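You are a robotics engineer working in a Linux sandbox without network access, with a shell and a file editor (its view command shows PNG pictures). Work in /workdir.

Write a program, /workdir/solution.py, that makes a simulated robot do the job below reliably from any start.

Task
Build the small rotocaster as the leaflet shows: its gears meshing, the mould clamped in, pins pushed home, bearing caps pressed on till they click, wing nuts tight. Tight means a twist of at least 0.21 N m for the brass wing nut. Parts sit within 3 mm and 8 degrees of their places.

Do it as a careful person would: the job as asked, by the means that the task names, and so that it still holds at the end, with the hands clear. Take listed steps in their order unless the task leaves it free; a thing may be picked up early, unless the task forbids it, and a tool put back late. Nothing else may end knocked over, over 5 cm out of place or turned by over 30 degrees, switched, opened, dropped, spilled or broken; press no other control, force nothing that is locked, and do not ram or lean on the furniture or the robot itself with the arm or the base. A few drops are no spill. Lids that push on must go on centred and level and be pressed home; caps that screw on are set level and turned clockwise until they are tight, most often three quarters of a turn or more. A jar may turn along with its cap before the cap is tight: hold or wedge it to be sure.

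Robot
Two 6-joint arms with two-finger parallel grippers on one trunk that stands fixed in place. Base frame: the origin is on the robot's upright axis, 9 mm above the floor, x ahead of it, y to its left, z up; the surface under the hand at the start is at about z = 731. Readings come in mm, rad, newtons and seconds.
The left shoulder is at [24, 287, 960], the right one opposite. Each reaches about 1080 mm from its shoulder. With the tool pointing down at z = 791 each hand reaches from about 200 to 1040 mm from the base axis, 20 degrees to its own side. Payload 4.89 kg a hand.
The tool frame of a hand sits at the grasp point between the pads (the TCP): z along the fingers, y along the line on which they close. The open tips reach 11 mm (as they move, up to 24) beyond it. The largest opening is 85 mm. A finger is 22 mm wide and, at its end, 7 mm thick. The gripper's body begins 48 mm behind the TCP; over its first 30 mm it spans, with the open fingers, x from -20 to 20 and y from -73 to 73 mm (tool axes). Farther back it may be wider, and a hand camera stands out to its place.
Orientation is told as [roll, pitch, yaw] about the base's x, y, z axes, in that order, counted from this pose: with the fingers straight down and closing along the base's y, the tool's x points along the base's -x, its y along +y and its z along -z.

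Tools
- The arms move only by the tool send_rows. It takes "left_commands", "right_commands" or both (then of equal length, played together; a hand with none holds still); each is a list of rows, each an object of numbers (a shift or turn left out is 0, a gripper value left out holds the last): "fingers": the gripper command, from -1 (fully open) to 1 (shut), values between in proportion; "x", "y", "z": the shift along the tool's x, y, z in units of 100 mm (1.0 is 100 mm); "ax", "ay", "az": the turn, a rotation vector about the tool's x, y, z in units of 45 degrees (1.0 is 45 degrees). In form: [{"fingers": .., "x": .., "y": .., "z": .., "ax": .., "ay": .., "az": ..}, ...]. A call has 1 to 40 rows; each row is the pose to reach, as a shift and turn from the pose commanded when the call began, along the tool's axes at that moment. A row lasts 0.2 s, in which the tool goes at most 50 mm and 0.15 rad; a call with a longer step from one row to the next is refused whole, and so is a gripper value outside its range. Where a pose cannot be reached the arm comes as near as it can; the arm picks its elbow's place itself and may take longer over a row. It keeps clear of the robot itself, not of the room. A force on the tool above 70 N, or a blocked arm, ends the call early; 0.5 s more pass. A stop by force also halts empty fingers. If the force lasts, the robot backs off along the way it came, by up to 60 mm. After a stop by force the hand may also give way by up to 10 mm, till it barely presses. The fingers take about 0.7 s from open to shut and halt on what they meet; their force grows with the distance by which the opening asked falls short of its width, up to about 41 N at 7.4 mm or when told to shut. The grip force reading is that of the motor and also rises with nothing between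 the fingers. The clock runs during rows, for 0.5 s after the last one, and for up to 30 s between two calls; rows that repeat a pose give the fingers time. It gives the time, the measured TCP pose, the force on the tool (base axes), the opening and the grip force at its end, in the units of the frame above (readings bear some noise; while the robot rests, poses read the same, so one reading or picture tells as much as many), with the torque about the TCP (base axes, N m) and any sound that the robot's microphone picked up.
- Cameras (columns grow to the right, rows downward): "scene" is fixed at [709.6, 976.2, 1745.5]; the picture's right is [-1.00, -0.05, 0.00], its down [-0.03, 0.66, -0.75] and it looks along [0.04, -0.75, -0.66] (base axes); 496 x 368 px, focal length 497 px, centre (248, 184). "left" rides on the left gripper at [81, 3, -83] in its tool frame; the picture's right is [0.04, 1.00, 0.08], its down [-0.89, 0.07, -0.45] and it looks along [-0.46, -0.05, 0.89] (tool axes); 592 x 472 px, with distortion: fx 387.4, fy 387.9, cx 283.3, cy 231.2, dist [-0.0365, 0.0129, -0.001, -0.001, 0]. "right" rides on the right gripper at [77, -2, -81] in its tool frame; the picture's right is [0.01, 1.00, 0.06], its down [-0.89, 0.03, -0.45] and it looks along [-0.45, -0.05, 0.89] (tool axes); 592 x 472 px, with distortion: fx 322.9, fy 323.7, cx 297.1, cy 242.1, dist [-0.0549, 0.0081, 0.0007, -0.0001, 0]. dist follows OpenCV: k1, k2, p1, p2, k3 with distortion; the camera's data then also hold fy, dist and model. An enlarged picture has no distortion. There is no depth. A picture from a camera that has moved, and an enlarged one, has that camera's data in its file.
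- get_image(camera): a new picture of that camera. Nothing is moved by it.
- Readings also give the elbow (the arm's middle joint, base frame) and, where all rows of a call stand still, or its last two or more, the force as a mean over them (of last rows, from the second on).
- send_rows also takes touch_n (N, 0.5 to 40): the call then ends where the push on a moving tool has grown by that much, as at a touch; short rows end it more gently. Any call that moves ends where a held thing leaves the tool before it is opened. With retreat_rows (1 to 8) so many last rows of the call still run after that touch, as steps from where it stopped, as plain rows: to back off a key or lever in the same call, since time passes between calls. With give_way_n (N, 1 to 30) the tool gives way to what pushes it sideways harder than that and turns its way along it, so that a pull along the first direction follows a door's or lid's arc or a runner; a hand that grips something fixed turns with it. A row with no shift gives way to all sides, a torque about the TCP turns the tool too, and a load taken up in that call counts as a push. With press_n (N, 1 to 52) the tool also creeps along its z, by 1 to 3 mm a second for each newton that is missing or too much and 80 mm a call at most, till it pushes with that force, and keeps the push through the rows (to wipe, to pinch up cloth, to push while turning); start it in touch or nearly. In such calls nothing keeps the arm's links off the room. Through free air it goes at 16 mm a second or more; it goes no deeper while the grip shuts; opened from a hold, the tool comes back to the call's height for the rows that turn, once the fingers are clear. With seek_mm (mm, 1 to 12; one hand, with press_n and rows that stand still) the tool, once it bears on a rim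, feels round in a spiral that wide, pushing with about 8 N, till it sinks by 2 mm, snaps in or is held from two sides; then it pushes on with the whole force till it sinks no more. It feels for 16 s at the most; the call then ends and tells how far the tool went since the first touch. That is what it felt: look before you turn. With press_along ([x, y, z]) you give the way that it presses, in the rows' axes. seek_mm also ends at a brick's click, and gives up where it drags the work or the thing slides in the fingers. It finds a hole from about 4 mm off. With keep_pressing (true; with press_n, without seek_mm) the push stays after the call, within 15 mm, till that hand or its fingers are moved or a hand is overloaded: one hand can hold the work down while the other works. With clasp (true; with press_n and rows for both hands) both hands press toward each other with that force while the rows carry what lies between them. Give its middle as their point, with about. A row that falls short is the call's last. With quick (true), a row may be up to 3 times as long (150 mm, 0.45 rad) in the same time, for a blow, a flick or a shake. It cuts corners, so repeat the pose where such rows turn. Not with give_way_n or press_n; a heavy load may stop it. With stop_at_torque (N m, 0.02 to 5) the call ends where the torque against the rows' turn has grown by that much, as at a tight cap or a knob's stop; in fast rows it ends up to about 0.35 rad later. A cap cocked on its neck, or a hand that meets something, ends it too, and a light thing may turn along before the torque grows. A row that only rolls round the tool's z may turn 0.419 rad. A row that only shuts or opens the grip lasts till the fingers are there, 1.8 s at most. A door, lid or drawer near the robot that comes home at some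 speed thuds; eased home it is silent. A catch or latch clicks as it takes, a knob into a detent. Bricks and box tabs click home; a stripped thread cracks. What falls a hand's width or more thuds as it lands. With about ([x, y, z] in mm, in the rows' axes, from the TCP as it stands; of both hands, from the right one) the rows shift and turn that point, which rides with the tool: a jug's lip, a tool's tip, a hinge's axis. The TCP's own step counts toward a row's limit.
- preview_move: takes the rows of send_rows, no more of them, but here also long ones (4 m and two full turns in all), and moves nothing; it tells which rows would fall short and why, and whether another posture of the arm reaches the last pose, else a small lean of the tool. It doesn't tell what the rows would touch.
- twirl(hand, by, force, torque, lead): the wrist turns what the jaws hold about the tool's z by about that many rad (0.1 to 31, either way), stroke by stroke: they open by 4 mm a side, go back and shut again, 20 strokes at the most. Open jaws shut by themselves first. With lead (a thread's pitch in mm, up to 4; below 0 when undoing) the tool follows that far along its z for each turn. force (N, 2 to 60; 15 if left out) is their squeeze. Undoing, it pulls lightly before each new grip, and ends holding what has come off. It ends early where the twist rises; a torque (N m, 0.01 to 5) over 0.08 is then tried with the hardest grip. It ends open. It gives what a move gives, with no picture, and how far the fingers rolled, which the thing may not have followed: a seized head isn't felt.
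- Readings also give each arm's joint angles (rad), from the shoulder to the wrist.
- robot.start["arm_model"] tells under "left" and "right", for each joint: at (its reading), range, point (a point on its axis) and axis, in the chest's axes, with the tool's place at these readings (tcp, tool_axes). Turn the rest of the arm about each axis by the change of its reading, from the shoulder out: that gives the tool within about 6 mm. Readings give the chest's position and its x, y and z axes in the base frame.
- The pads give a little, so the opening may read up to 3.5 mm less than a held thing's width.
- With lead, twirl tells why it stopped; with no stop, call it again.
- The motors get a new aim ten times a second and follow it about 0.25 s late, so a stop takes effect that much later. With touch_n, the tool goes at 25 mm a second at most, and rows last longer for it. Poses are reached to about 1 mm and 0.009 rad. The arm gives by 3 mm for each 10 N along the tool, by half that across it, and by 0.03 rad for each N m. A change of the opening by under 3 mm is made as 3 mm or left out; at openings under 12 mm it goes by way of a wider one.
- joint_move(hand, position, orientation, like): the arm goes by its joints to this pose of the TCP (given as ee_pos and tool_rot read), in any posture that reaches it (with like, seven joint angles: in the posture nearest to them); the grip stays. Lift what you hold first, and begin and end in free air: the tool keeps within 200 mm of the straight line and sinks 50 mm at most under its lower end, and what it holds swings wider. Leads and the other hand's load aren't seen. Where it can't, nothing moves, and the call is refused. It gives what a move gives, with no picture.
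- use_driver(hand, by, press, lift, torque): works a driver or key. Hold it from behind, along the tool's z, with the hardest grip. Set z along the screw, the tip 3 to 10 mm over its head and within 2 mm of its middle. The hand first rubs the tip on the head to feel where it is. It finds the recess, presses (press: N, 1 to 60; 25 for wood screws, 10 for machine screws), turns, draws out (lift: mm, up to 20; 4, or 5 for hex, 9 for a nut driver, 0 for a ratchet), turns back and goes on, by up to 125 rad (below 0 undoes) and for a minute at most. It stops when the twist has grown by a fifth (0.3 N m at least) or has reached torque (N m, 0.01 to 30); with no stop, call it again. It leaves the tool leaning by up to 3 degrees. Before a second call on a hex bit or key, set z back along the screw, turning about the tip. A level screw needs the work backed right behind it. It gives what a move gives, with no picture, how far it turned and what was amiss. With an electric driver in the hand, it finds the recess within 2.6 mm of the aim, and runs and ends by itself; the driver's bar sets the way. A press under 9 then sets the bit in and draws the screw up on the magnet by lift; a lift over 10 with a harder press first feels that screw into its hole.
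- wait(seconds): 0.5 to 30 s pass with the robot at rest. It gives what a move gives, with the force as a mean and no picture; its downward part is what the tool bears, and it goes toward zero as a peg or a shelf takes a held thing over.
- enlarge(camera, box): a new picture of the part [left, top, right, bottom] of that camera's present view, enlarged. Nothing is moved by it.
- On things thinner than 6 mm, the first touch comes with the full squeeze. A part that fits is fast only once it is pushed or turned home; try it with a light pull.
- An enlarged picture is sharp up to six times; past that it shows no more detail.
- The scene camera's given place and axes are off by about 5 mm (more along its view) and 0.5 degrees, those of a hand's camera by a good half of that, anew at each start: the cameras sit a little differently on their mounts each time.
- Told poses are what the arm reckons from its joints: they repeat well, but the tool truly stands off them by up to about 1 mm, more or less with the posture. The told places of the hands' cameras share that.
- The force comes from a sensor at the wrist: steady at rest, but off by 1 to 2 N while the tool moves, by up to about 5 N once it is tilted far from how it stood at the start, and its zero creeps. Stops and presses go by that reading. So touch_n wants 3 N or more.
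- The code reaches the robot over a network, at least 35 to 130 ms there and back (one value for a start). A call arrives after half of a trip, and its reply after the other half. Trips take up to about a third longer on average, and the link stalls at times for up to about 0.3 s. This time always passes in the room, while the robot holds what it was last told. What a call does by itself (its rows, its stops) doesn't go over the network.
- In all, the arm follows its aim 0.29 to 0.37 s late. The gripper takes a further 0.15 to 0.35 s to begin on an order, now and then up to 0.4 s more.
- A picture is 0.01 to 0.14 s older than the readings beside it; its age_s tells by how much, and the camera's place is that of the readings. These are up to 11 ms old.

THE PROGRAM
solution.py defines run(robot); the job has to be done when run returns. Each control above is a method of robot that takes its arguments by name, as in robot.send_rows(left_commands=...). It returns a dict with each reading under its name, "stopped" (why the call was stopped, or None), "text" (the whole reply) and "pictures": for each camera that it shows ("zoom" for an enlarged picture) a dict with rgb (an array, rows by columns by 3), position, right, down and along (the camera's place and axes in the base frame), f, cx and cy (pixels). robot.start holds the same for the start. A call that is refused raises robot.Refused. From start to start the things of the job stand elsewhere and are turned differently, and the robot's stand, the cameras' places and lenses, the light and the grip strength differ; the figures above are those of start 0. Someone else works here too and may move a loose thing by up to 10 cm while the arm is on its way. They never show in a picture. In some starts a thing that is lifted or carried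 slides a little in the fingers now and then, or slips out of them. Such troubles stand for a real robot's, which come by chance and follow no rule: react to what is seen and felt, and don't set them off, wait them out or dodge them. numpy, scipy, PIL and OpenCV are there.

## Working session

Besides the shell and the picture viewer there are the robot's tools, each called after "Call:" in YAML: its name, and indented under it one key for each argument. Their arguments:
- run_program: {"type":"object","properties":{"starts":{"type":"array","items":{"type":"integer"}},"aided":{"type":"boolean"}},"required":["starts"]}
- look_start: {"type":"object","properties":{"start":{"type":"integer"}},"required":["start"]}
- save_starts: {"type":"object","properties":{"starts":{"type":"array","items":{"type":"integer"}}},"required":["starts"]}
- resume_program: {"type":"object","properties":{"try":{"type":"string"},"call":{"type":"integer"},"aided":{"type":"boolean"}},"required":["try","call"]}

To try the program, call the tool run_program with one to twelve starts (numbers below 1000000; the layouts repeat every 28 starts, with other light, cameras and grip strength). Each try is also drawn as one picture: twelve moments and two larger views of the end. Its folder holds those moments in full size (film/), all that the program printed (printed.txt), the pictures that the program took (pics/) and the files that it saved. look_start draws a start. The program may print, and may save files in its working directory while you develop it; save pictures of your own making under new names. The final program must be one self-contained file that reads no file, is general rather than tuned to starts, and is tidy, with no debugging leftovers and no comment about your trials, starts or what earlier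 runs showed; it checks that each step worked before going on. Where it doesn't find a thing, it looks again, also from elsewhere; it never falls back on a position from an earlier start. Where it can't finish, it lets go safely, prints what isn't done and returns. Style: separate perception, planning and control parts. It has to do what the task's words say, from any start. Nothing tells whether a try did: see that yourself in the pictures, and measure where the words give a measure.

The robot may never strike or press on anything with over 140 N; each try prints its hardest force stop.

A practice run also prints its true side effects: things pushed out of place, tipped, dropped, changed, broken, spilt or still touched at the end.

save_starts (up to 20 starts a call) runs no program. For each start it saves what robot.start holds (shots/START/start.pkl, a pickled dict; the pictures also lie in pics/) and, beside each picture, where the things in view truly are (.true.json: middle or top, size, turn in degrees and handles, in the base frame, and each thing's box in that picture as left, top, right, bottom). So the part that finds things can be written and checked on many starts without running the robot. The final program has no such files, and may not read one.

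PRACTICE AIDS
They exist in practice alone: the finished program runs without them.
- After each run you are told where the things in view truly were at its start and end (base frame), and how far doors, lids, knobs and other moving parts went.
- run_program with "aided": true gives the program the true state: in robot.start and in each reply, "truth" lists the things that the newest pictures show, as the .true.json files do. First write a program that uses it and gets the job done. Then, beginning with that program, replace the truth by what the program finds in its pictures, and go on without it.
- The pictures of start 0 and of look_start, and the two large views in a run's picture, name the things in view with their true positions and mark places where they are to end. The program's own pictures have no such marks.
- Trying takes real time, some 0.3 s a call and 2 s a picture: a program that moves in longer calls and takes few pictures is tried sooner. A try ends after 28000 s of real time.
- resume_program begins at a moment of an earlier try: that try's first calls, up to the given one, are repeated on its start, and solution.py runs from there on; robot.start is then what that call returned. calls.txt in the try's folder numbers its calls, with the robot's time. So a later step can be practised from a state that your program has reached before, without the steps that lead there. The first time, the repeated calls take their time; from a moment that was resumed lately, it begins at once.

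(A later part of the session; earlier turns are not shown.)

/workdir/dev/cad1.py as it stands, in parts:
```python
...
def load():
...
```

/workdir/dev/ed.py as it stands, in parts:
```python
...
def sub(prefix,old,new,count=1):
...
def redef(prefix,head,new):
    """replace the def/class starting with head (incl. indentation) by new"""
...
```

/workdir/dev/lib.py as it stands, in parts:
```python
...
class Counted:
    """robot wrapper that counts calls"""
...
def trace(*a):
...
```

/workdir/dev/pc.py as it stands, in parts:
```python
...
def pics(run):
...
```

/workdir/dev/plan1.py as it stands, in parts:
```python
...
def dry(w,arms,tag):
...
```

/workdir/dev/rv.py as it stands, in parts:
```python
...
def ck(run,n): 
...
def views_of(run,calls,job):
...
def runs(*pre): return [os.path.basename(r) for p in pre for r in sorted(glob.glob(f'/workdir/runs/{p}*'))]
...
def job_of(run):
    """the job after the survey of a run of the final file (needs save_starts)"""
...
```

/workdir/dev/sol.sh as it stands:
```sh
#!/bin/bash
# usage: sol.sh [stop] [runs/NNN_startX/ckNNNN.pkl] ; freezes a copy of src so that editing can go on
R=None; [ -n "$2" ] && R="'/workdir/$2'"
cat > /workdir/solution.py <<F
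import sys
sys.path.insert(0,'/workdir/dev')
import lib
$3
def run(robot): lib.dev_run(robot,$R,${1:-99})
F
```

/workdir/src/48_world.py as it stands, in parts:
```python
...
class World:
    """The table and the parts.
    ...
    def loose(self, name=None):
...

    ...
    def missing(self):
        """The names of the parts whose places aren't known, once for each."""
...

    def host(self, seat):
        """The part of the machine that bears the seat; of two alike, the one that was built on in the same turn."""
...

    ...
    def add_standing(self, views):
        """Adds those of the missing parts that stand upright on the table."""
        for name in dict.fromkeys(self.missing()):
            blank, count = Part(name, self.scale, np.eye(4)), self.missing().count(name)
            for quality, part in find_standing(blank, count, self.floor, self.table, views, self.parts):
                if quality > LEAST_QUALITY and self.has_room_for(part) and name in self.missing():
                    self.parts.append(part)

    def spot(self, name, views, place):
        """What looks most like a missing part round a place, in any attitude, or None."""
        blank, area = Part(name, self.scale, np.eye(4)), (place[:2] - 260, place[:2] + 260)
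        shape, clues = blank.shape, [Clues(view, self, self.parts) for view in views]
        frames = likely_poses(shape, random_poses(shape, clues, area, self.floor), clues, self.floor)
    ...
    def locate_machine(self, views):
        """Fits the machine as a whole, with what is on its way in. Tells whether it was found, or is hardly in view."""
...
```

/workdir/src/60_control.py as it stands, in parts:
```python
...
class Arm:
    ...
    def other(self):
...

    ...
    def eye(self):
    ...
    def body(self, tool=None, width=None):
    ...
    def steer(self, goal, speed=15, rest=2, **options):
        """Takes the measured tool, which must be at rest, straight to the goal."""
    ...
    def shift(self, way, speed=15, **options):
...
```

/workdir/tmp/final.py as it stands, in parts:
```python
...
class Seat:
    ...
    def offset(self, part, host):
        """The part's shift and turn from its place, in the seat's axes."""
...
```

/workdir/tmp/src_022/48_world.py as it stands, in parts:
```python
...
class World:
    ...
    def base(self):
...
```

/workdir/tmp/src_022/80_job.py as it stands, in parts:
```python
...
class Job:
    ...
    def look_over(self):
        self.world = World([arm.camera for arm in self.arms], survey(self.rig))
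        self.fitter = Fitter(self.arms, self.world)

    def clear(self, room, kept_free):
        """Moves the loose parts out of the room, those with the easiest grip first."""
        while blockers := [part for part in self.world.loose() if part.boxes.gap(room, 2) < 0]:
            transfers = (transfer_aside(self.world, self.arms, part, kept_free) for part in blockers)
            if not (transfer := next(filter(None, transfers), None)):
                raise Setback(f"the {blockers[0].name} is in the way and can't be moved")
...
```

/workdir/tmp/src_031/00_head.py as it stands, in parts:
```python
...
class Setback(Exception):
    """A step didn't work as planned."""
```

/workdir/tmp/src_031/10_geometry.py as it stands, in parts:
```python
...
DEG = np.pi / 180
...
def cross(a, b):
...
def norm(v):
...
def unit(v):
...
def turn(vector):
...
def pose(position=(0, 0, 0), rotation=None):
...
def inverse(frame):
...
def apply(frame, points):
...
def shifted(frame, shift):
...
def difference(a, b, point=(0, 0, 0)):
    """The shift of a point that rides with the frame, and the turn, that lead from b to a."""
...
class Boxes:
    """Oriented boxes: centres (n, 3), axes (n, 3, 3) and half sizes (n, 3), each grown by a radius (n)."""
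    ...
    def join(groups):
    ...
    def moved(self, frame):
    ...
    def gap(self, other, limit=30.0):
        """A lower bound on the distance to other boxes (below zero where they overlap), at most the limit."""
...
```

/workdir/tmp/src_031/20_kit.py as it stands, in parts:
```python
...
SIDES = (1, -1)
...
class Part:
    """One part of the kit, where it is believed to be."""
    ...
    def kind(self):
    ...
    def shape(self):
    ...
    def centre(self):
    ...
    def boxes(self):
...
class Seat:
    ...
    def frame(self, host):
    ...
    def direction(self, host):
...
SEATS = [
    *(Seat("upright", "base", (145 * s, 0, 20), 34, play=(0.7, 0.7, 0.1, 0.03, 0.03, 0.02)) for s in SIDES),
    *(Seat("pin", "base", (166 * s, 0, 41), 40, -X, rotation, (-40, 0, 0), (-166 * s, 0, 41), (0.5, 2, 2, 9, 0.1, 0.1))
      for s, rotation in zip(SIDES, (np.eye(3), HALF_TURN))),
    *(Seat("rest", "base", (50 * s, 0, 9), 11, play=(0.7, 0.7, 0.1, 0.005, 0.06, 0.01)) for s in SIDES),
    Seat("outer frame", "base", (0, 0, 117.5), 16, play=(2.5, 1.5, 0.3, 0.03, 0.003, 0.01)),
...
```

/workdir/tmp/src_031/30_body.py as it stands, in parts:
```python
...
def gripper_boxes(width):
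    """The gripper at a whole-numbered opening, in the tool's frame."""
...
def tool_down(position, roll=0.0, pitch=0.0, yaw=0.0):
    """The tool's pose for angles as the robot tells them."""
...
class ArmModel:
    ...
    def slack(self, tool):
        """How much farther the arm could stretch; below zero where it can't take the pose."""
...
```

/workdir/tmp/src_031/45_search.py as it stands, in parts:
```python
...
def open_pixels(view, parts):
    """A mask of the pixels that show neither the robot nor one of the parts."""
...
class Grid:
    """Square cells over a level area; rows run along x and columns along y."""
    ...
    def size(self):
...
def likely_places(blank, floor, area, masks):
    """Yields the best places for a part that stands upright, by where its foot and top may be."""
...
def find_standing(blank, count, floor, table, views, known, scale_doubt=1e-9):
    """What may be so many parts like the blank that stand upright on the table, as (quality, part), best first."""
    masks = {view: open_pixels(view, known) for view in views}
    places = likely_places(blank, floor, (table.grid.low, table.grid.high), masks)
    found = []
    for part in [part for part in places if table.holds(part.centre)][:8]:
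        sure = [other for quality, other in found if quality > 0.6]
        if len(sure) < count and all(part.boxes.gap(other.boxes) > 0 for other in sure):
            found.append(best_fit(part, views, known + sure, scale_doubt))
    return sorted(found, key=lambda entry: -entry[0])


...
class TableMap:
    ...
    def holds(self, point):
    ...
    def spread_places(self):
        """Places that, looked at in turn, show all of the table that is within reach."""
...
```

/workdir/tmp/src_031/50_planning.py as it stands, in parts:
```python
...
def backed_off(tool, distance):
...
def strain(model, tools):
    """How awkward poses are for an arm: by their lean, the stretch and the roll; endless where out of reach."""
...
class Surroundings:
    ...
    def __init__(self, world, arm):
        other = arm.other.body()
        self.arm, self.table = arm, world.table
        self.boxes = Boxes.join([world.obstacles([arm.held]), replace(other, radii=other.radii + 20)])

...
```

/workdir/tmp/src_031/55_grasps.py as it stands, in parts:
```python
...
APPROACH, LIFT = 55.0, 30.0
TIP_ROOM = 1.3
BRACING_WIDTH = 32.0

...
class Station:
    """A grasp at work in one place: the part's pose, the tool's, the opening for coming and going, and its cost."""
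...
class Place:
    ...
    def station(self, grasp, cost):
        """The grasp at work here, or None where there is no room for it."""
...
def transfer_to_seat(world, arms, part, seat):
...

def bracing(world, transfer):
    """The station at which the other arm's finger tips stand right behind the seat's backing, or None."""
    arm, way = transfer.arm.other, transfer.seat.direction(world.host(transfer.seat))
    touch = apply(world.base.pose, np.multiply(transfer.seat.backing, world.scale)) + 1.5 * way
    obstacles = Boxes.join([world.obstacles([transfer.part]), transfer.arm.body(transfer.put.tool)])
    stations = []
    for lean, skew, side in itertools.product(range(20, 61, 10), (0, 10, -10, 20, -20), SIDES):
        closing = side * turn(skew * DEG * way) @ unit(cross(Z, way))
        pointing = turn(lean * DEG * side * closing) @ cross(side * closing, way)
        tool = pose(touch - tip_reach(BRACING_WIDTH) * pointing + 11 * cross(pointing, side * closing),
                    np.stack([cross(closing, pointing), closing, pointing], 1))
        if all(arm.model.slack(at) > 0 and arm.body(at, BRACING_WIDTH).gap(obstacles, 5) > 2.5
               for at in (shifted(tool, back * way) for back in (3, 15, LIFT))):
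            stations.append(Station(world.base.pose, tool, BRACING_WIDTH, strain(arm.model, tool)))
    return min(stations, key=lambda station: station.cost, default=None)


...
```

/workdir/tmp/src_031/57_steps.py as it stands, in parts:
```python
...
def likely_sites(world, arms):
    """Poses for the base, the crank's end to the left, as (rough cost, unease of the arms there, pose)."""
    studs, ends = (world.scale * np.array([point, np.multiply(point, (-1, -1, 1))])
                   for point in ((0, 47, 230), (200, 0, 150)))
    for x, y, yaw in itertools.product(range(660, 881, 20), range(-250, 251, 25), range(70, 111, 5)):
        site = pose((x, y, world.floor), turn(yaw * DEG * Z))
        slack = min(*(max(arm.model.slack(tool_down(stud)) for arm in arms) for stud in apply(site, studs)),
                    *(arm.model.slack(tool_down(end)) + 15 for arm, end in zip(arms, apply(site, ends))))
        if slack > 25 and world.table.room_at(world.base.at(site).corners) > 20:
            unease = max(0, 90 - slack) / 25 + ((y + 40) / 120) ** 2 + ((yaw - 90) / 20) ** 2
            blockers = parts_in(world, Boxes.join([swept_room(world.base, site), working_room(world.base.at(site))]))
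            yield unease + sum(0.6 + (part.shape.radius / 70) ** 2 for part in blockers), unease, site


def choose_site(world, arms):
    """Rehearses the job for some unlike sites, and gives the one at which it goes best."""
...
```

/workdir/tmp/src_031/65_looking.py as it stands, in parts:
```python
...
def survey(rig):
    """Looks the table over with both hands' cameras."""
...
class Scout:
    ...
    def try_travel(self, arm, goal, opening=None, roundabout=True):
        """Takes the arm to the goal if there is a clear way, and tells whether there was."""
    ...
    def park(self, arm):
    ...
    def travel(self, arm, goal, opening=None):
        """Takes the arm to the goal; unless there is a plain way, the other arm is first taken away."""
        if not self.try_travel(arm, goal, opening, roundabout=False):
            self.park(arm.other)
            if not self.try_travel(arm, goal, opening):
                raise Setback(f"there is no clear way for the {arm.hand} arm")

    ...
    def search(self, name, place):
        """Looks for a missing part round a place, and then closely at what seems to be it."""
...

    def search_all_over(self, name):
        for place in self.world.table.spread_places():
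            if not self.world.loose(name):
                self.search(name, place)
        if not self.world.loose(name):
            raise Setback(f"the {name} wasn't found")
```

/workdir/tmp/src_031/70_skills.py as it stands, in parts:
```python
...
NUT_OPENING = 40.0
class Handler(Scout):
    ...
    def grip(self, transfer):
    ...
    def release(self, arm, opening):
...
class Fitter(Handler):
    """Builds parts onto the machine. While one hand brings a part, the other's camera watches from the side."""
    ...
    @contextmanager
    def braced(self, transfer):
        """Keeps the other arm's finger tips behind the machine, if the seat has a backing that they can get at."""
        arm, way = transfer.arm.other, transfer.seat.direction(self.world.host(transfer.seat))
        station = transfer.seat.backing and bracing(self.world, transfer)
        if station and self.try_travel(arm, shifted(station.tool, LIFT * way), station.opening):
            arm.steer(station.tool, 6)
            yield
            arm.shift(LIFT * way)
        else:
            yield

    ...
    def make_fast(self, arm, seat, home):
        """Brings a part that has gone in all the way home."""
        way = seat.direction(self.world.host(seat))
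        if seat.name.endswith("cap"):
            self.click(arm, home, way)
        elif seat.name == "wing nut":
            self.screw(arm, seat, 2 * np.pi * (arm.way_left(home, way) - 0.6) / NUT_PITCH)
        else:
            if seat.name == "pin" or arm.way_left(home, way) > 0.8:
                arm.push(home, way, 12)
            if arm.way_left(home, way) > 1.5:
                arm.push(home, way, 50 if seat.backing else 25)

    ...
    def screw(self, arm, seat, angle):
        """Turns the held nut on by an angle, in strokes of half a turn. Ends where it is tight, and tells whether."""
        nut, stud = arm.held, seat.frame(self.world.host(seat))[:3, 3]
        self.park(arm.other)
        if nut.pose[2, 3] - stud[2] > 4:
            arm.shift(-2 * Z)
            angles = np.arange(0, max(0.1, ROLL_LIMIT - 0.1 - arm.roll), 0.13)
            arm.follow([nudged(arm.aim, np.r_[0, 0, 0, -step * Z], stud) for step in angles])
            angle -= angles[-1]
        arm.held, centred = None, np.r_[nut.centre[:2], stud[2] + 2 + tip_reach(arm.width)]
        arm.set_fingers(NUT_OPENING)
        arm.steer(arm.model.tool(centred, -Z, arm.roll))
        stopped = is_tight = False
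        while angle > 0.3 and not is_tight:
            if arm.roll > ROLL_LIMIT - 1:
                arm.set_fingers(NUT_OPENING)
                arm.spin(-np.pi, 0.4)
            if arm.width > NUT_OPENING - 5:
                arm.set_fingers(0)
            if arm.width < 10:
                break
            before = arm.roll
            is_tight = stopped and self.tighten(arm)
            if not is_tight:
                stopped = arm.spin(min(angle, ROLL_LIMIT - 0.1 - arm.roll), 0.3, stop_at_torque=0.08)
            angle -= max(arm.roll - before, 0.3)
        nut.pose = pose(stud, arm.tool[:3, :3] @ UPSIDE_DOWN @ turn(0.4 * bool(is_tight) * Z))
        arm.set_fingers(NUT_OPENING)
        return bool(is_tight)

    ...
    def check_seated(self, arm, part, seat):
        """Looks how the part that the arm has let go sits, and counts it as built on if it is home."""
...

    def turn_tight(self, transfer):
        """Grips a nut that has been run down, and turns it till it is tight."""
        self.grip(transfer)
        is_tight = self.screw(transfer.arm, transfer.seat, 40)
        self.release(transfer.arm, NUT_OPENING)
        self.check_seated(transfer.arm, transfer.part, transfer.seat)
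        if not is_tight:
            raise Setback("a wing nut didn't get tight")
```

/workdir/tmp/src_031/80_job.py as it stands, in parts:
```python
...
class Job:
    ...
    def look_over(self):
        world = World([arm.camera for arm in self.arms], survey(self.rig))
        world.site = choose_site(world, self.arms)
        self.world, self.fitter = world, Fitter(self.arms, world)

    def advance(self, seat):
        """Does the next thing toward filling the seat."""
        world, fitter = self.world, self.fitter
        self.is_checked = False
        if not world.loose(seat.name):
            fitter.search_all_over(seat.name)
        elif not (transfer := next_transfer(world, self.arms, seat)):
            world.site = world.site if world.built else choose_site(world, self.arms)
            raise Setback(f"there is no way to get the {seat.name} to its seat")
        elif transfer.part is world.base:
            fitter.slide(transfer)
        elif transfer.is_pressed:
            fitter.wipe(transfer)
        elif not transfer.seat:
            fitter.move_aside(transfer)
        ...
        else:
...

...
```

View /workdir/tmp/a.png

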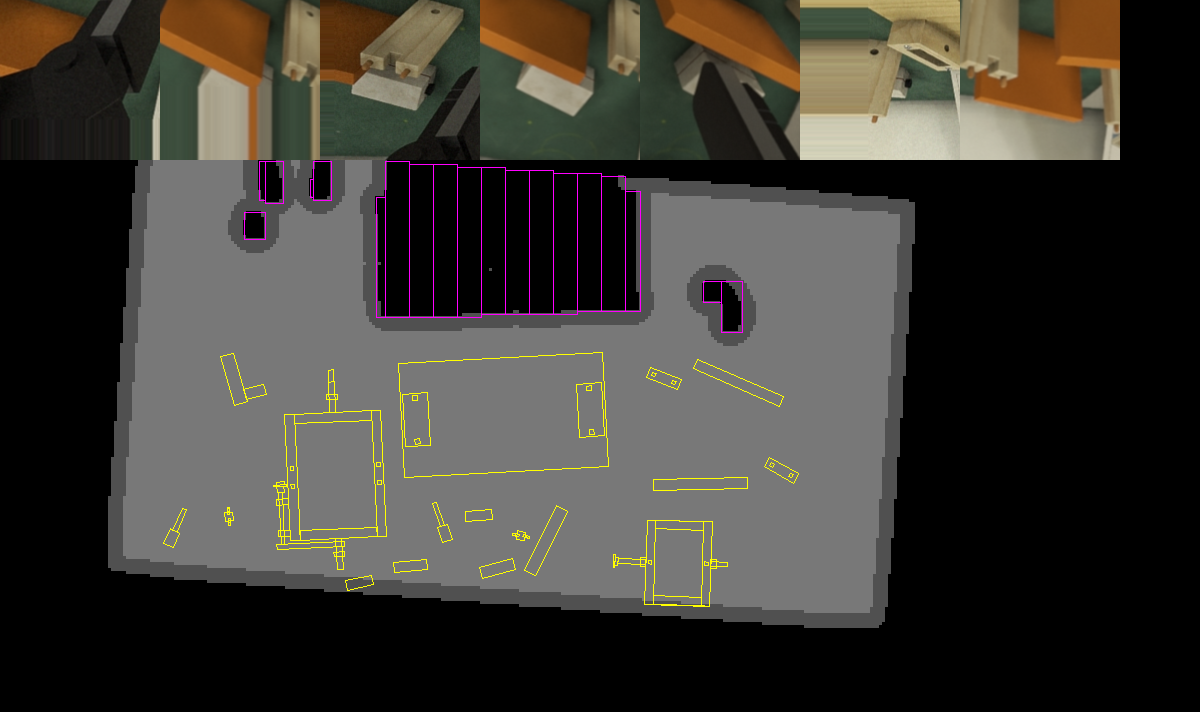

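```bash
cd /workdir/dev && cat > t2.py <<'E'
from rv import *
r='031_start105';j=job_of(r);w=j.world;P=sorted(pics(r))
w.base.pose=w.site=pose((800,-77,w.floor),turn(78*DEG*Z))
for s in SEATS[:-3]:
    p=w.loose(s.name)[0];p.pose=s.frame(w.host(s));w.built[s]=p
Counted.quiet=True
for n in [n for n in P if 640<n<1140 and n+1 in P][::2]+[1130]:
    V=views_of(r,[n,n+1],j);ok=w.locate_machine(V);s=w.base
    print(n,ok,s.pose[:2,3],round(np.arctan2(s.pose[1,0],s.pose[0,0])/DEG,1))
print([n for n in P if 700<n<1140])
E
export OMP_NUM_THREADS=1 OPENBLAS_NUM_THREADS=1; python3 t2.py; grep -h twists ../runs/02[56]*/log.txt | cut -c1-150 | head -40
```

```text
667 True [797.4  -75.93] 76.8
691 False [797.4  -75.93] 76.8
746 True [800.   -75.16] 80.3
748 True [799.98 -74.68] 80.3
763 True [800.85 -73.76] 79.9
777 True [800.06 -74.3 ] 80.0
829 False [800.06 -74.3 ] 80.0
930 True [799.75 -79.22] 72.7
932 True [799.68 -79.18] 72.5
1131 False [799.68 -79.18] 72.5
1130 True [799.01 -79.62] 73.1
[746, 747, 748, 749, 752, 762, 763, 764, 767, 774, 775, 777, 778, 828, 829, 830, 831, 833, 930, 931, 932, 933, 935, 1130, 1131, 1132, 1133, 1137]
[919] twists [0.   0.01 0.02 0.02 0.01]
[925] twists [0.01 0.02 0.01 0.01 0.01]
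[934] twists [-0.06 -0.02  0.    0.    0.  ]
[940] twists [0.01 0.01 0.02 0.03 0.03]
[959] twists [0.03 0.05 0.13 0.07 0.11 0.09 0.1  0.09 0.14 0.12 0.14 0.16 0.15 0.15 0.17 0.18 0.18 0.17]
[978] twists [0.07 0.14 0.16 0.18 0.22 0.25 0.25 0.23 0.22 0.27 0.3  0.3  0.3  0.31 0.27 0.34 0.35 0.31]
[989] twists [-0.09  0.05  0.16  0.25  0.26  0.33  0.35  0.37  0.37  0.42]
[1050] twists [ 0.04  0.04  0.   -0.01 -0.02]
[1069] twists [0.16 0.09 0.09 0.09 0.1  0.11 0.09 0.1  0.07 0.1  0.09 0.11 0.11 0.11 0.09 0.09 0.1  0.1 ]
[1088] twists [0.1  0.12 0.15 0.12 0.12 0.11 0.14 0.1  0.12 0.12 0.14 0.16 0.12 0.1  0.12 0.17 0.15 0.13]
[1107] twists [0.14 0.12 0.15 0.18 0.14 0.15 0.13 0.16 0.13 0.16 0.15 0.13 0.16 0.18 0.15 0.19 0.13 0.17]
[1126] twists [0.11 0.16 0.15 0.15 0.18 0.18 0.18 0.16 0.16 0.18 0.15 0.18 0.17 0.22 0.19 0.19 0.21 0.21]
[1148] twists [0.12 0.23 0.19 0.18 0.17 0.22 0.19 0.23 0.21 0.26 0.24 0.26 0.23 0.25 0.25 0.23 0.23 0.26]
[1167] twists [0.08 0.17 0.22 0.25 0.3  0.24 0.28 0.29 0.25 0.27 0.27 0.29 0.26 0.29 0.32 0.39 0.23 0.33]
[1176] twists [0.05 0.09 0.26 0.27 0.34 0.39 0.38 0.41]
[851] twists [-0.05 -0.04  0.   -0.01 -0.01]
[857] twists [-0.02  0.    0.    0.02  0.04]
[876] twists [0.05 0.05 0.06 0.06 0.06 0.07 0.07 0.1  0.12 0.14 0.15 0.19 0.09 0.12 0.1  0.18 0.22 0.17]
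[898] twists [0.09 0.15 0.17 0.18 0.2  0.3  0.23 0.23 0.27 0.26 0.3  0.31 0.31 0.33 0.35 0.35 0.38 0.38]
[906] twists [0.05 0.16 0.25 0.32 0.31 0.39 0.42]
[928] twists [ 0.03 -0.01 -0.02 -0.04 -0.06]
[947] twists [0.04 0.03 0.03 0.04 0.05 0.03 0.05 0.05 0.05 0.05 0.05 0.09 0.07 0.09 0.04 0.07 0.08 0.06]
[966] twists [0.03 0.03 0.06 0.08 0.09 0.09 0.08 0.08 0.07 0.12 0.08 0.06 0.1  0.09 0.09 0.08 0.11 0.1 ]
[985] twists [0.03 0.05 0.09 0.11 0.11 0.09 0.1  0.11 0.08 0.1  0.1  0.09 0.14 0.11 0.12 0.17 0.12 0.14]
[1004] twists [-0.03  0.04  0.08  0.09  0.13  0.14  0.09  0.14  0.14  0.12  0.13  0.13  0.13  0.16  0.18  0.17  0.19  0.19]
[1026] twists [-0.05  0.06  0.09  0.17  0.18  0.2   0.19  0.21  0.19  0.21  0.25  0.19  0.2   0.2   0.2   0.24  0.24  0.26]
[1045] twists [-0.07 -0.01  0.07  0.13  0.23  0.25  0.28  0.31  0.28  0.3   0.3   0.28  0.3   0.28  0.3   0.32  0.32  0.34]
[1058] twists [-0.06 -0.03  0.06  0.16  0.27  0.35  0.34  0.36  0.37  0.37  0.36  0.82]
[1009] twists [0.01 0.02 0.03 0.01 0.03]
[1028] twists [0.06 0.06 0.07 0.06 0.07 0.07 0.06 0.1  0.15 0.12 0.13 0.15 0.15 0.17 0.16 0.15 0.17 0.17]
[1047] twists [0.09 0.15 0.14 0.14 0.13 0.12 0.18 0.12 0.12 0.15 0.2  0.27 0.26 0.25 0.21 0.24 0.23 0.22]
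[1059] twists [-0.01  0.16  0.25  0.3   0.3   0.31  0.31  0.35  0.37  0.39  0.42]
[1094] twists [0.05 0.05 0.06 0.07 0.07 0.1  0.07 0.06 0.06 0.05 0.05 0.08 0.08 0.08 0.07 0.08 0.08 0.09]
[1113] twists [0.06 0.1  0.09 0.08 0.09 0.09 0.1  0.1  0.14 0.1  0.15 0.15 0.13 0.09 0.17 0.15 0.1  0.11]
[1132] twists [0.08 0.13 0.1  0.12 0.1  0.09 0.13 0.1  0.12 0.12 0.15 0.13 0.14 0.13 0.14 0.13 0.13 0.13]
[1151] twists [0.09 0.1  0.14 0.13 0.14 0.14 0.2  0.19 0.17 0.17 0.18 0.2  0.18 0.17 0.19 0.17 0.17 0.19]
[1173] twists [0.11 0.2  0.21 0.22 0.21 0.19 0.27 0.19 0.26 0.24 0.25 0.26 0.28 0.28 0.29 0.28 0.28 0.3 ]
[1192] twists [0.05 0.24 0.28 0.29 0.29 0.32 0.32 0.3  0.33 0.32 0.32 0.35 0.34 0.34 0.36 0.37 0.35 0.37]
[1196] twists [0.05 0.24 0.43]
[750] twists [ 0.07  0.07  0.07  0.06  0.08  0.05  0.06  0.08  0.07  0.08  0.04  0.05  0.05  0.01  0.01 -0.01]
```

```bash
cd /workdir/dev && cat > t2.py <<'E'
from rv import *
for r in runs('024','025','026'):
    out=[];last=None
    for f in sorted(glob.glob(f'../runs/{r}/ck*.pkl'))[1:]:
        j=pickle.load(open(f,'rb'))[0];w=j.world
        if not w or not w.built: continue
        p=w.base.pose
        if last is not None:
            dd=difference(p,last)
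            if abs(dd[5])>1*DEG or norm(dd[:3])>3: out.append(f'{len(w.built)}+{len(j.tight_nuts)}:{dd[5]/DEG:.1f}d/{norm(dd[:3]):.0f}mm')
        last=p
    print(r,*out)
E
export OMP_NUM_THREADS=1 OPENBLAS_NUM_THREADS=1; python3 t2.py;  grep -n -A6 '"wing nut": Kind' ../src/20_kit.py
```

```text
024_start45
024_start46 2+0:1.0d/6mm 2+0:0.3d/24mm
024_start49 3+0:-0.2d/4mm 4+0:-0.1d/4mm 16+2:0.6d/4mm
024_start52 3+0:0.1d/6mm 11+2:-0.1d/3mm
024_start54 3+0:-0.4d/3mm 17+2:0.1d/4mm
024_start64 4+0:-0.0d/4mm
025_start58 3+0:-0.1d/4mm 4+0:0.1d/4mm
025_start59
025_start60 3+0:-0.1d/3mm
025_start65 3+0:-0.1d/4mm
025_start67 17+2:-0.7d/3mm
025_start70
026_start72 3+0:-0.8d/4mm 4+0:0.9d/5mm
026_start75
026_start78
026_start79 3+0:-0.1d/4mm 4+0:0.1d/5mm
026_start81 3+0:0.1d/8mm 4+0:-0.0d/6mm
026_start83 3+0:0.1d/5mm 4+0:-0.2d/3mm
026_start87 3+0:-0.1d/4mm 4+0:-0.3d/5mm
026_start98 4+0:-1.7d/4mm
109:    "wing nut": Kind(
110-        2, [rod((0, 0, 0), Z, 7, 13.8, "brass", 1), rod((0, 0, 0), Z, 7, 6.6)]
111-        + both_sides(lambda s: [box((9.3 * s, 14.2 * s), 3.4, (9, 15), "brass", 0.3),
112-                                rough(box((5.9 * s, 12.3 * s), 3.4, (2, 13), "brass", 0, turn(0.6 * s * Y)))]),
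113-        [Pinch((0, 0, 4), Y, 13.8, 0, 0), Pinch((0, 0, 10), Y, 3.4, 1, 0), Pinch((0, 0, 12), X, 28.4, 3, 0)],
114-        (HALF_TURN,), 1.2),
115-}
```

```bash
cd /workdir/dev && sed -n '76,218p' ../src/45_search.py; cat > t2.py <<'E'
from rv import *
r='031_start103';j=job_of(r);w=j.world;P=sorted(pics(r))[:22];V=views_of(r,P,j)
blank=Part('mould',w.scale,np.eye(4));masks = {view: open_pixels(view, w.parts) for view in V}
places = likely_places(blank, w.floor, (w.table.grid.low, w.table.grid.high), masks)
for p in places: print(p.centre.round(),round(np.arctan2(p.pose[1,0],p.pose[0,0])/DEG),w.table.holds(p.centre))
for q,p in find_standing(blank,1,w.floor,w.table,V,w.parts): print(q,p.centre)
E
export OMP_NUM_THREADS=1 OPENBLAS_NUM_THREADS=1; python3 t2.py
```

```text
def open_pixels(view, parts):
    """A mask of the pixels that show neither the robot nor one of the parts."""
    mask = np.ones(view.rgb.shape[:2], np.float32)
    corners = Boxes.join([view.screens] + [part.boxes for part in parts]).corners
    ahead = apply(inverse(view.frame), corners)[..., 2] > 15
    for pixels, keep in zip(view.project(corners), ahead):
        if keep.sum() > 3:
            cv2.fillConvexPoly(mask, cv2.convexHull(np.int32(pixels[keep].round())), 0)
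    return cv2.erode(mask, np.ones((5, 5)))


@dataclass
class Grid:
    """Square cells over a level area; rows run along x and columns along y."""
    low: np.ndarray
    high: np.ndarray
    cell: float

    @property
    def size(self):
        return tuple(int(n) for n in (self.high - self.low) / self.cell)

    def position(self, index):
        return self.low + self.cell * np.asarray(index, float)

    def index(self, points):
        return np.int32(np.round((points[..., :2] - self.low) / self.cell))

    def warp(self, view, image, height):
        """The image as it falls on the grid at a height."""
        optics = np.array([[view.focal, 0, view.middle[0]], [0, view.focal, view.middle[1]], [0, 0, 1]])
        plane = np.array([[0, self.cell, self.low[0]], [self.cell, 0, self.low[1]], [0, 0, height], [0, 0, 1]])
        mapping = optics @ inverse(view.frame)[:3] @ plane
        warped = cv2.warpPerspective(image, mapping, self.size[::-1], flags=cv2.INTER_LINEAR | cv2.WARP_INVERSE_MAP)
        rows, columns = np.ogrid[:self.size[0], :self.size[1]]
        return warped * (mapping[2, 0] * columns + mapping[2, 1] * rows + mapping[2, 2] > 0)


def laid_down(part, rotation, position):
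    """The part turned as given, with its middle over a position and its lowest point at that height."""
    frame = pose(position - rotation @ part.shape.centre, rotation)
    return part.at(shifted(frame, (position[2] + part.at(frame).boxes.reach(-Z)) * Z))


def stencil(part, cell):
    """The height of the part's broadest top, and a kernel that favours its cut there and an empty rim around it."""
    points, normals, materials = part.shape.faces
    tops = (normals @ part.pose[2, :3] > 0.9) & (materials == part.shape.material)
    height = np.median(apply(part.pose, points[tops if tops.mean() > 0.03 else slice(None)])[:, 2]) - 1.5
    rim = int(np.clip(part.shape.radius / 5, 6, 14) / cell) + 1
    steps = np.arange(-int(part.shape.radius / cell) - rim, int(part.shape.radius / cell) + rim + 1) * cell
    plane = np.stack(np.meshgrid(steps, steps, [height], indexing="ij"), -1).reshape(-1, 3)
    inside = np.float32(part.shape.contains(apply(inverse(part.pose), plane), part.shape.material))
    inside = inside.reshape(len(steps), -1)
    around = cv2.dilate(inside, cv2.getStructuringElement(cv2.MORPH_ELLIPSE, (2 * rim + 1,) * 2)) - inside
    return height, inside / inside.sum() - 0.8 * around / around.sum()


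def agreed(grid, height, masks, image_of):
    """For each cell at a height, how well all views that see it agree on a likeness."""
    count = sum(grid.warp(view, mask, height) for view, mask in masks.items())
    total = sum(grid.warp(view, mask * np.log1p(np.clip(8 * image_of(view) - 0.7, 0, 5)), height)
                for view, mask in masks.items())
    return np.expm1((total + 0.08) / (count + 0.1)) / 5


def likely_places(blank, floor, area, masks):
    """Yields the best places for a part that stands upright, by where its foot and top may be."""
    grid = Grid(*area, max(1.5, 0.75 * blank.kind.spacing))
    height, kernel = stencil(laid_down(blank, np.eye(3), floor * Z), grid.cell)
    shown = agreed(grid, height, masks, lambda view: likeness_image(view, blank.shape.material))
    if height > floor + 30:
        shown = np.minimum(shown, agreed(grid, floor + 3, masks, lambda view: 1 - likeness_image(view, "table")))
    best, best_yaw = np.zeros((2, *grid.size), np.float32)
    for yaw in np.arange(0, 360, 4 if blank.shape.radius > 55 else 10):
        spin = cv2.getRotationMatrix2D((len(kernel) // 2,) * 2, float(yaw), 1)
        scores = cv2.filter2D(shown, -1, cv2.warpAffine(kernel, spin, kernel.shape), borderType=cv2.BORDER_CONSTANT)
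        best_yaw[scores > best] = yaw * DEG
        best = np.maximum(best, scores)
    for _ in range(3 + 3 * blank.kind.count):
        peak = np.unravel_index(best.argmax(), best.shape)
        if best[peak] > 0.2:
            yield laid_down(blank, turn(best_yaw[peak] * Z), np.r_[grid.position(peak), floor])
        cv2.circle(best, (int(peak[1]), int(peak[0])), int(max(15, blank.shape.radius / 3) / grid.cell), 0, -1)


def quarter_turns(part):
    """The part turned about the upright line through the middle of its main material."""
    points, _, materials = part.shape.faces
    middle = apply(part.pose, points[materials == part.shape.material].mean(0))
    return [part.at(nudged(part.pose, np.r_[0, 0, 0, k * np.pi / 2 * Z], middle)) for k in range(4)]


def facing(views, part, most=8):
    """The nearest of the views that show the part."""
    showing = [view for view in views if view.sees(np.r_[part.corners, part.centre[None]], []).mean() > 0.3]
    return sorted(showing, key=lambda view: norm(view.eye - part.centre) / view.focal)[:most]


def plug_checked(part, views, known):
    """The mould with its plug at the end that shows one; any other part as it is."""
    if part.name != "mould":
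        return part
    ways, evidence = [part, part.at(part.turned(part.pose, HALF_TURN))], []
    for way in ways:
        fit([guess := Guess([way], [1e-5] * 6)], views, known, [1.2])
        evidence.append(guess.evidence + 2 * colour_evidence(way, views, known, only="black"))
    return ways[int(evidence[1] > evidence[0] + 8)]


def fitted(part, views, known, scale_doubt=1e-9):
    """A copy of the part, fitted to the views on the level, with the quality of that fit: (quality, part).

    As long as the scale is in doubt, so is the height of that level.
    """
    part = part.at(part.pose)
    guess = Guess([part], LEVEL_DOUBT + np.r_[800 * scale_doubt * Z, 0, 0, 0])
    fit([guess], views, known, np.geomspace(np.clip(part.shape.radius / 14, 4, 14), 1.2, 6), scale_doubt=scale_doubt)
    part = plug_checked(part, views, known)
    return guess.agreement * colour_match(part, views, known), part


def fitted_nearby(part, views, known, scale_doubt=1e-9):
    """Fits the part from where it is and, while that leaves doubt, from places round about."""
    quality, part = fitted(part, views, known, scale_doubt)
    last = 0.03
    while last + 0.05 < quality < 0.6:
        last = quality
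        steps = [np.r_[mm * axis, 0, 0, 0] for axis in part.pose[:3, :3].T if abs(axis[2]) < 0.5 for mm in (9, -9)]
        steps += [np.r_[0, 0, 0, side * 0.25 * Z] for side in (-1, 0, 1)]
        quality, part = max((fitted(part.at(nudged(part.pose, step, part.centre)), views, known, scale_doubt)
                             for step in steps), key=lambda entry: entry[0])
    return quality, part


def best_fit(part, views, known, scale_doubt=1e-9):
    """Fits the part from its best quarter turn."""
    views = facing(views, part)
    part = max(quarter_turns(part), key=lambda turned: colour_evidence(turned, views, known))
    return fitted_nearby(part, views, known, scale_doubt)

[1303. -919.  771.] 144 False
[1321. -244.  771.] -92 False
[1321. -224.  771.] 88 False
[1319. -930.  771.] -36 False
[1321. -264.  771.] -92 False
[1287. -908.  771.] 144 False
```

```bash
cd /workdir/dev && grep -n "likely_places\|\.holds" ../src/*.py | grep -v "seat.holds" | cut -c1-150; cat > /tmp/e1.py <<'E'
from ed import *
sub('45','def likely_places(blank, floor, area, masks):','def likely_places(blank, floor, table, masks):')
sub('45','grid = Grid(*area, max(1.5, 0.75 * blank.kind.spacing))','grid = replace(table.grid, cell=max(1.5, 0.75 * blank.kind.spacing))')
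sub('45','''        best = np.maximum(best, scores)
''','''        best = np.maximum(best, scores)
    best *= cv2.resize(table.top, grid.size[::-1])
''')
sub('45','''    places = likely_places(blank, floor, (table.grid.low, table.grid.high), masks)
    found = []
    for part in [part for part in places if table.holds(part.centre)][:8]:
''','''    found = []
    for part in likely_places(blank, floor, table, masks):
''')
sub('48','''            self.parts.append(part)

    def straighten''','''            self.parts.append(part)
            self.table.strangers = [boxes for boxes in self.table.strangers
                                    if norm(boxes.corners - part.centre).max() > part.shape.radius + 110
                                    or boxes.gap(part.boxes, 1) > 0]

    def straighten''')
redef('65','    def search_all_over','''    def search_all_over(self, name):
        """Looks for a missing part in one place after another, and tells whether it was found."""
        count = len(self.world.loose(name))
        for place in self.world.table.spread_places():
            self.search(name, place)
            if len(self.world.loose(name)) > count:
                return True
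        return False
''')
sub('80','''        world = World([arm.camera for arm in self.arms], survey(self.rig))
        world.site = choose_site(world, self.arms)
        self.world, self.fitter = world, Fitter(self.arms, world)
''','''        self.world = World([arm.camera for arm in self.arms], survey(self.rig))
        self.fitter = Fitter(self.arms, self.world)
        try:
            for name in self.world.missing():
                self.fitter.search_all_over(name)
        finally:
            self.world.site = choose_site(self.world, self.arms)
''')
sub('80','''            fitter.search_all_over(seat.name)
''','''            if not fitter.search_all_over(seat.name):
                raise Setback(f"the {seat.name} wasn't found")
''')
sub('57','''    studs, ends = (world.scale * np.array([point, np.multiply(point, (-1, -1, 1))])
                   for point in ((0, 47, 230), (200, 0, 150)))
''','''    studs, ends = world.scale * np.array([[(0, 47, 230), (0, -47, 230)], [(185, -40, 185), (-200, 0, 150)]])
''')
redef('55','def bracing','''def touching_station(world, arm, points, outward, attitudes, busy):
    """The best station at which the arm's finger tips come from a side to one of some points, or None.

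    The arm keeps out of the room in which the other one is busy.
    """
    obstacles, stations = Boxes.join([world.obstacles([arm.other.held]), *busy]), []
    for point, attitude in itertools.product(points, attitudes):
        corners = gripper_boxes(BRACING_WIDTH).corners.reshape(-1, 3) @ attitude.T
        tool = pose(point - corners[corners @ outward < (corners @ outward).min() + 0.1].mean(0), attitude)
        if all(arm.model.slack(at) > 0 and arm.body(at, BRACING_WIDTH).gap(obstacles, 5) > 2.5
               for at in (shifted(tool, back * outward) for back in (4.5, 15, LIFT))):
            stations.append(Station(world.base.pose, tool, BRACING_WIDTH, strain(arm.model, tool)))
    return min(stations, key=lambda station: station.cost, default=None)


def bracing(world, transfer):
    """The station at which the other arm's finger tips stand right behind the seat's backing, or None."""
    way, attitudes = transfer.seat.direction(world.host(transfer.seat)), []
    for lean, skew, side in itertools.product(range(20, 61, 10), (0, 10, -10, 20, -20), SIDES):
        across = turn(skew * DEG * way) @ unit(cross(Z, way))
        pointing = turn(lean * DEG * across) @ cross(across, way)
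        attitudes.append(np.stack([side * cross(across, pointing), side * across, pointing], 1))
    backing = apply(world.base.pose, np.multiply(transfer.seat.backing, world.scale))
    return touching_station(world, transfer.arm.other, [backing], way, attitudes, [transfer.arm.body(transfer.put.tool)])


def holding_down(world, transfer):
    """The station at which the other arm's finger tips bear on a corner of the base while a nut is turned, or None."""
    arm = transfer.arm
    bodies = [arm.body(transfer.pick.tool @ pose(rotation=turn(angle * DEG * Z))) for angle in range(0, 360, 20)]
    corners = apply(world.base.pose, world.scale * np.array([(-140 * arm.model.side, 78 * s, 20) for s in SIDES]))
    attitudes = [tool_down(0 * X, 0, pitch * DEG, yaw * DEG)[:3, :3]
                 for pitch in (20, 35, 50, -20, -35, -50) for yaw in range(0, 360, 20)]
    return touching_station(world, arm.other, corners, Z, attitudes, [body.grown(25) for body in bodies])
''')
sub('55','BRACING_WIDTH = 32.0','BRACING_WIDTH = 32')
E
PYTHONPATH=. python3 /tmp/e1.py; grep -n "radii" ../src/*.py | cut -c1-170; cat ed.py; sed -n '/^class Boxes/,/def corners/p' ../src/10_geometry.py
```

```text
../src/45_search.py:144:def likely_places(blank, floor, area, masks):
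../src/45_search.py:257:    places = likely_places(blank, floor, (table.grid.low, table.grid.high), masks)
../src/45_search.py:259:    for part in [part for part in places if table.holds(part.centre)][:8]:
../src/45_search.py:327:        return sorted(filter(self.holds, places), key=lambda place: abs(place[1]))
../src/48_world.py:71:        return self.table.holds(part.centre) and np.any([*inside, points[:, 2] < self.floor - 2], 0).mean() < 0.08
../src/48_world.py:92:        frames = [frame for frame in frames if self.table.holds(blank.at(frame).centre)] or frames
../src/50_planning.py:53:        if arm.model.slack(tool) < -2 or tool[0, 3] < 330 or not all(self.table.holds(load.centre) for load in loads):
../src/10_geometry.py:90:    radii: np.ndarray
../src/10_geometry.py:98:    def capsules(starts, ends, radii):
../src/10_geometry.py:101:                     np.array(radii, float))
../src/10_geometry.py:106:                       for name in ("centres", "axes", "halves", "radii")))
../src/10_geometry.py:109:        return Boxes(apply(frame, self.centres), frame[:3, :3] @ self.axes, self.halves, self.radii)
../src/10_geometry.py:114:        return self.centres[:, None] + (signs * (self.halves + self.radii[:, None])[:, None]) @ self.axes.mT
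../src/10_geometry.py:118:        return np.max(self.centres @ direction + dot(np.abs(direction @ self.axes), self.halves) + self.radii)
../src/10_geometry.py:130:        halves = np.sign(way) * (self.halves + (self.radii + margin)[:, None])
../src/10_geometry.py:141:        spans = [np.einsum("nij,nj->ni", np.abs(b.axes), b.halves) + b.radii[:, None] for b in (self, other)]
../src/10_geometry.py:151:            apart -= dot(np.abs(lines @ boxes.axes[k]), boxes.halves[k, None]) + boxes.radii[k, None]
../src/10_geometry.py:215:            middle, radii = -dot(s, w) / dot(w, w), self.all.halves[self.is_rod, 0]
../src/10_geometry.py:216:            chord = np.sqrt(np.maximum(middle ** 2 - (dot(s, s) - radii ** 2) / dot(w, w), 0))
../src/10_geometry.py:293:        centres, axes, radii = np.split(self.flanks, (3, 6), axis=1)
../src/10_geometry.py:297:        return (np.r_[points[keep], (centres + radii * across)[broadside]], np.r_[tangents[keep], axes[broadside]],
../src/10_geometry.py:298:                np.r_[(outward * (0.15 + rounding * 0.5))[keep], (0.15 * np.sign(radii) * across)[broadside]])
../src/46_strays.py:23:        boxes, numbers = Boxes.join(groups), np.repeat(2 + np.arange(len(groups)), [len(g.radii) for g in groups])
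../src/50_planning.py:47:        self.boxes = Boxes.join([world.obstacles([arm.held]), replace(other, radii=other.radii + 20)])
../src/57_steps.py:27:        lane = [replace(board.shape.boxes, radii=board.shape.boxes.radii + min(4 * count, 12)).moved(frame)
import glob
def sub(prefix,old,new,count=1):
    p=glob.glob(f'/workdir/src/{prefix}*.py')[0] if prefix[0].isdigit() else prefix;s=open(p).read()
    assert old in s,('missing',p,old[:60]); assert count!=1 or s.count(old)==1,('ambiguous',p,old[:60])
    open(p,'w').write(s.replace(old,new))
def redef(prefix,head,new):
    """replace the def/class starting with head (incl. indentation) by new"""
    p=glob.glob(f'/workdir/src/{prefix}*.py')[0];L=open(p).read().split('\n')
    I=[i for i,l in enumerate(L) if l.startswith(head)];assert len(I)==1,(head,I);i=I[0];ind=len(head)-len(head.lstrip());j=i+1
    while j<len(L) and (not L[j].strip() or len(L[j])-len(L[j].lstrip())>ind): j+=1
    while not L[j-1].strip(): j-=1
    if not new:
        while not L[i-1].strip(): i-=1
    L[i:j]=new.strip('\n').split('\n') if new else [];open(p,'w').write('\n'.join(L))
class Boxes:
    """Oriented boxes: centres (n, 3), axes (n, 3, 3) and half sizes (n, 3), each grown by a radius (n)."""
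    centres: np.ndarray
    axes: np.ndarray
    halves: np.ndarray
    radii: np.ndarray

    @staticmethod
    def of(solids):
        return Boxes(*(np.array([getattr(s, name) for s in solids]) for name in ("centre", "axes", "half")),
                     np.zeros(len(solids)))

    @staticmethod
    def capsules(starts, ends, radii):
        starts, ends = np.array(starts, float), np.array(ends, float)
        return Boxes((starts + ends) / 2, frame_along(unit(ends - starts)), np.outer(norm(ends - starts) / 2, Z),
                     np.array(radii, float))

    @staticmethod
    def join(groups):
        return Boxes(*(np.concatenate([getattr(g, name) for g in groups])
                       for name in ("centres", "axes", "halves", "radii")))

    def moved(self, frame):
        return Boxes(apply(frame, self.centres), frame[:3, :3] @ self.axes, self.halves, self.radii)

    @property
    def corners(self):
```

```bash
cd /workdir/dev && cat > /tmp/e1.py <<'E'
from ed import *
sub('10','''    @property
    def corners(self):
        signs''','''    def grown(self, margin):
        return replace(self, radii=self.radii + margin)

    @property
    def corners(self):
        signs''')
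sub('50','''        other = arm.other.body()
''','')
sub('50','replace(other, radii=other.radii + 20)','arm.other.body().grown(20)')
sub('57','''        lane = [replace(board.shape.boxes, radii=board.shape.boxes.radii + min(4 * count, 12)).moved(frame)
                for count, frame in enumerate(frames)]
''','''        lane = [board.at(frame).boxes.grown(min(4 * count, 12)) for count, frame in enumerate(frames)]
''')
redef('70','    def braced','''    def touching(self, arm, station, outward, gap):
        """Keeps the finger tips at a gap from a station, or pressed on by one below zero, if they can get there."""
        if station and self.try_travel(arm, shifted(station.tool, LIFT * outward), station.opening):
            arm.steer(shifted(station.tool, gap * outward), 6)
            trace("touching", arm.force)
            yield
            trace("touched", arm.force)
            arm.shift(LIFT * outward)
        else:
            trace("not touching", bool(station))
            yield

    def braced(self, transfer):
        """Keeps the other arm's finger tips right behind the machine, if the seat has a backing."""
        station = transfer.seat.backing and bracing(self.world, transfer)
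        return self.touching(transfer.arm.other, station, transfer.seat.direction(self.world.host(transfer.seat)), 1.5)
''')
sub('70','''            trace("not touching", bool(station))
''','''            if gap < 0 or station: trace("not touching", bool(station))
''')
sub('70','''        self.park(arm.other)
        if nut.pose[2, 3]''','''        if nut.pose[2, 3]''')
sub('70','''            self.screw(arm, seat, 2 * np.pi''','''            self.park(arm.other)
            self.screw(arm, seat, 2 * np.pi''')
redef('70','    def turn_tight','''    def turn_tight(self, transfer):
        """Turns a nut that has been run down till it is tight. The other hand keeps the machine from turning along."""
        arm = transfer.arm
        self.park(arm.other)
        self.travel(arm, backed_off(transfer.pick.tool, APPROACH), transfer.pick.opening)
        with self.touching(arm.other, holding_down(self.world, transfer), Z, -5):
            self.grip(transfer)
            is_tight = self.screw(arm, transfer.seat, 40)
            self.release(arm, NUT_OPENING)
        self.check_seated(arm, transfer.part, transfer.seat)
        if not is_tight:
            raise Setback("a wing nut didn't get tight")
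''')
E
PYTHONPATH=. python3 /tmp/e1.py; cat > t2.py <<'E'
from rv import *
for r in runs('024','025','026')[::1]:
    j=ck(r,9999);w=j.world
    if not w or len(w.built)<17: continue
    out=[]
    for s in SEATS[-3:]:
        t0=time.time();t=transfer_to_seat(w,j.arms,w.built[s],s);st=t and (bracing if s.backing else holding_down)(w,t)
        out.append(f'{t.arm.hand[0]} {st.cost:.1f} {apply(inverse(w.base.pose),st.tool[:3,3]).round()} {time.time()-t0:.0f}s' if st else 'NONE')
    print(r,*out,sep=' | ')
E
export OMP_NUM_THREADS=1 OPENBLAS_NUM_THREADS=1; python3 t2.py & (rm ../tmp/job_031_start103.pkl; python3 -c "
from rv import *
from plan1 import dry
for r in ('031_start103','031_start105'):
    j=job_of(r);print(j.world.missing());dry(j.world,j.arms,r)
" > /tmp/o.txt); wait; cat /tmp/o.txt
```

```text
024_start45 | r 0.8 [147.  85.  46.] 0s | r 0.8 [147.  85.  46.] 0s | l 0.7 [-194.    0.   57.] 0s
024_start49 | r 0.8 [136.  79.  44.] 0s | r 0.8 [136.  79.  44.] 0s | l 0.7 [-181.   -0.   54.] 0s
024_start54 | r 0.2 [146.  80.  46.] 0s | r 0.2 [146.  80.  46.] 0s | l 0.8 [-196.   -0.   58.] 0s
024_start64 | r 0.3 [139.  76.  45.] 0s | l 0.5 [-139.  -76.   45.] 0s | l 0.7 [-187.    0.   55.] 0s
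025_start58 | l 1.6 [-148.  -77.   43.] 0s | l 1.6 [-148.  -77.   43.] 0s | l 0.7 [-184.    0.   55.] 0s
025_start60 | r 0.8 [138.  80.  45.] 0s | r 0.8 [138.  80.  45.] 0s | l 0.7 [-183.   -0.   54.] 0s
025_start65 | l 0.8 [-142.   81.   45.] 0s | l 0.8 [-142.   81.   45.] 0s | l 0.7 [-187.   -0.   55.] 0s
025_start67 | l 0.8 [-138.   79.   45.] 0s | l 0.8 [-138.   79.   45.] 0s | l 0.7 [-182.   -0.   54.] 0s
026_start78 | r 0.8 [132.  77.  44.] 0s | l 1.6 [-134.  -77.   44.] 0s | l 0.7 [-177.   -0.   53.] 0s
026_start79 | l 0.8 [-142.   81.   45.] 0s | l 0.8 [-142.   81.   45.] 0s | l 0.7 [-187.   -0.   55.] 0s
026_start81 | r 0.8 [134.  77.  44.] 0s | r 0.8 [134.  77.  44.] 0s | l 0.8 [-177.    0.   53.] 0s
026_start83 | l 0.8 [-141.   80.   45.] 0s | l 0.8 [-141.   80.   45.] 0s | l 0.7 [-185.    0.   55.] 0s
026_start87 | r 0.8 [136.  79.  44.] 0s | r 0.8 [136.  79.  44.] 0s | l 0.7 [-181.    0.   54.] 0s
026_start98 | r 0.8 [146.  86.  46.] 0s | r 0.8 [146.  86.  46.] 0s | NONE
[]
031_start103 46/46/48 [740. 100.] 85 [inne][clam][pin][long l3.1/20][shor][wing][base][moul l9.4/40s][cran l6.0/10s]rrl[pin]rrrlllrlllrlrl 22 s
[]
031_start105 31/32/15006/37 [800. -75.] 80 [upri][upri][long][shor l3.4/30][base][clam r3.3/20]lrlrrrllrrrlrr[wing]r[wing l5.8/30]rl 26 s
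```

```bash
cd /workdir/dev && cat > t2.py <<'E'
from rv import *
j=ck('026_start98',9999);w=j.world;s=SEATS[-1]
t=transfer_to_seat(w,j.arms,w.built[s],s);print(bool(t),w.base.pose[:3,3],np.arctan2(w.base.pose[1,0],w.base.pose[0,0])/DEG,s.offset(w.built[s],w.host(s)))
w.built[s].pose=s.frame(w.host(s));t=transfer_to_seat(w,j.arms,w.built[s],s);print(bool(t),t and bracing(w,t).cost)
E
export OMP_NUM_THREADS=1 OPENBLAS_NUM_THREADS=1; python3 t2.py; cd ..; python3 dev/build.py tmp/final.py | grep -v "unused name"; dev/sol.sh
```

```text
False [773.87 -47.33 736.07] 74.55785747885983 [ 0.38 -0.27 -0.36  0.09 -0.01 -0.01]
True 0.6559877316411205
long 121 return touching_station(world, transfer.arm.other, [backing], way, att
unused __getitem__
3068 lines
```

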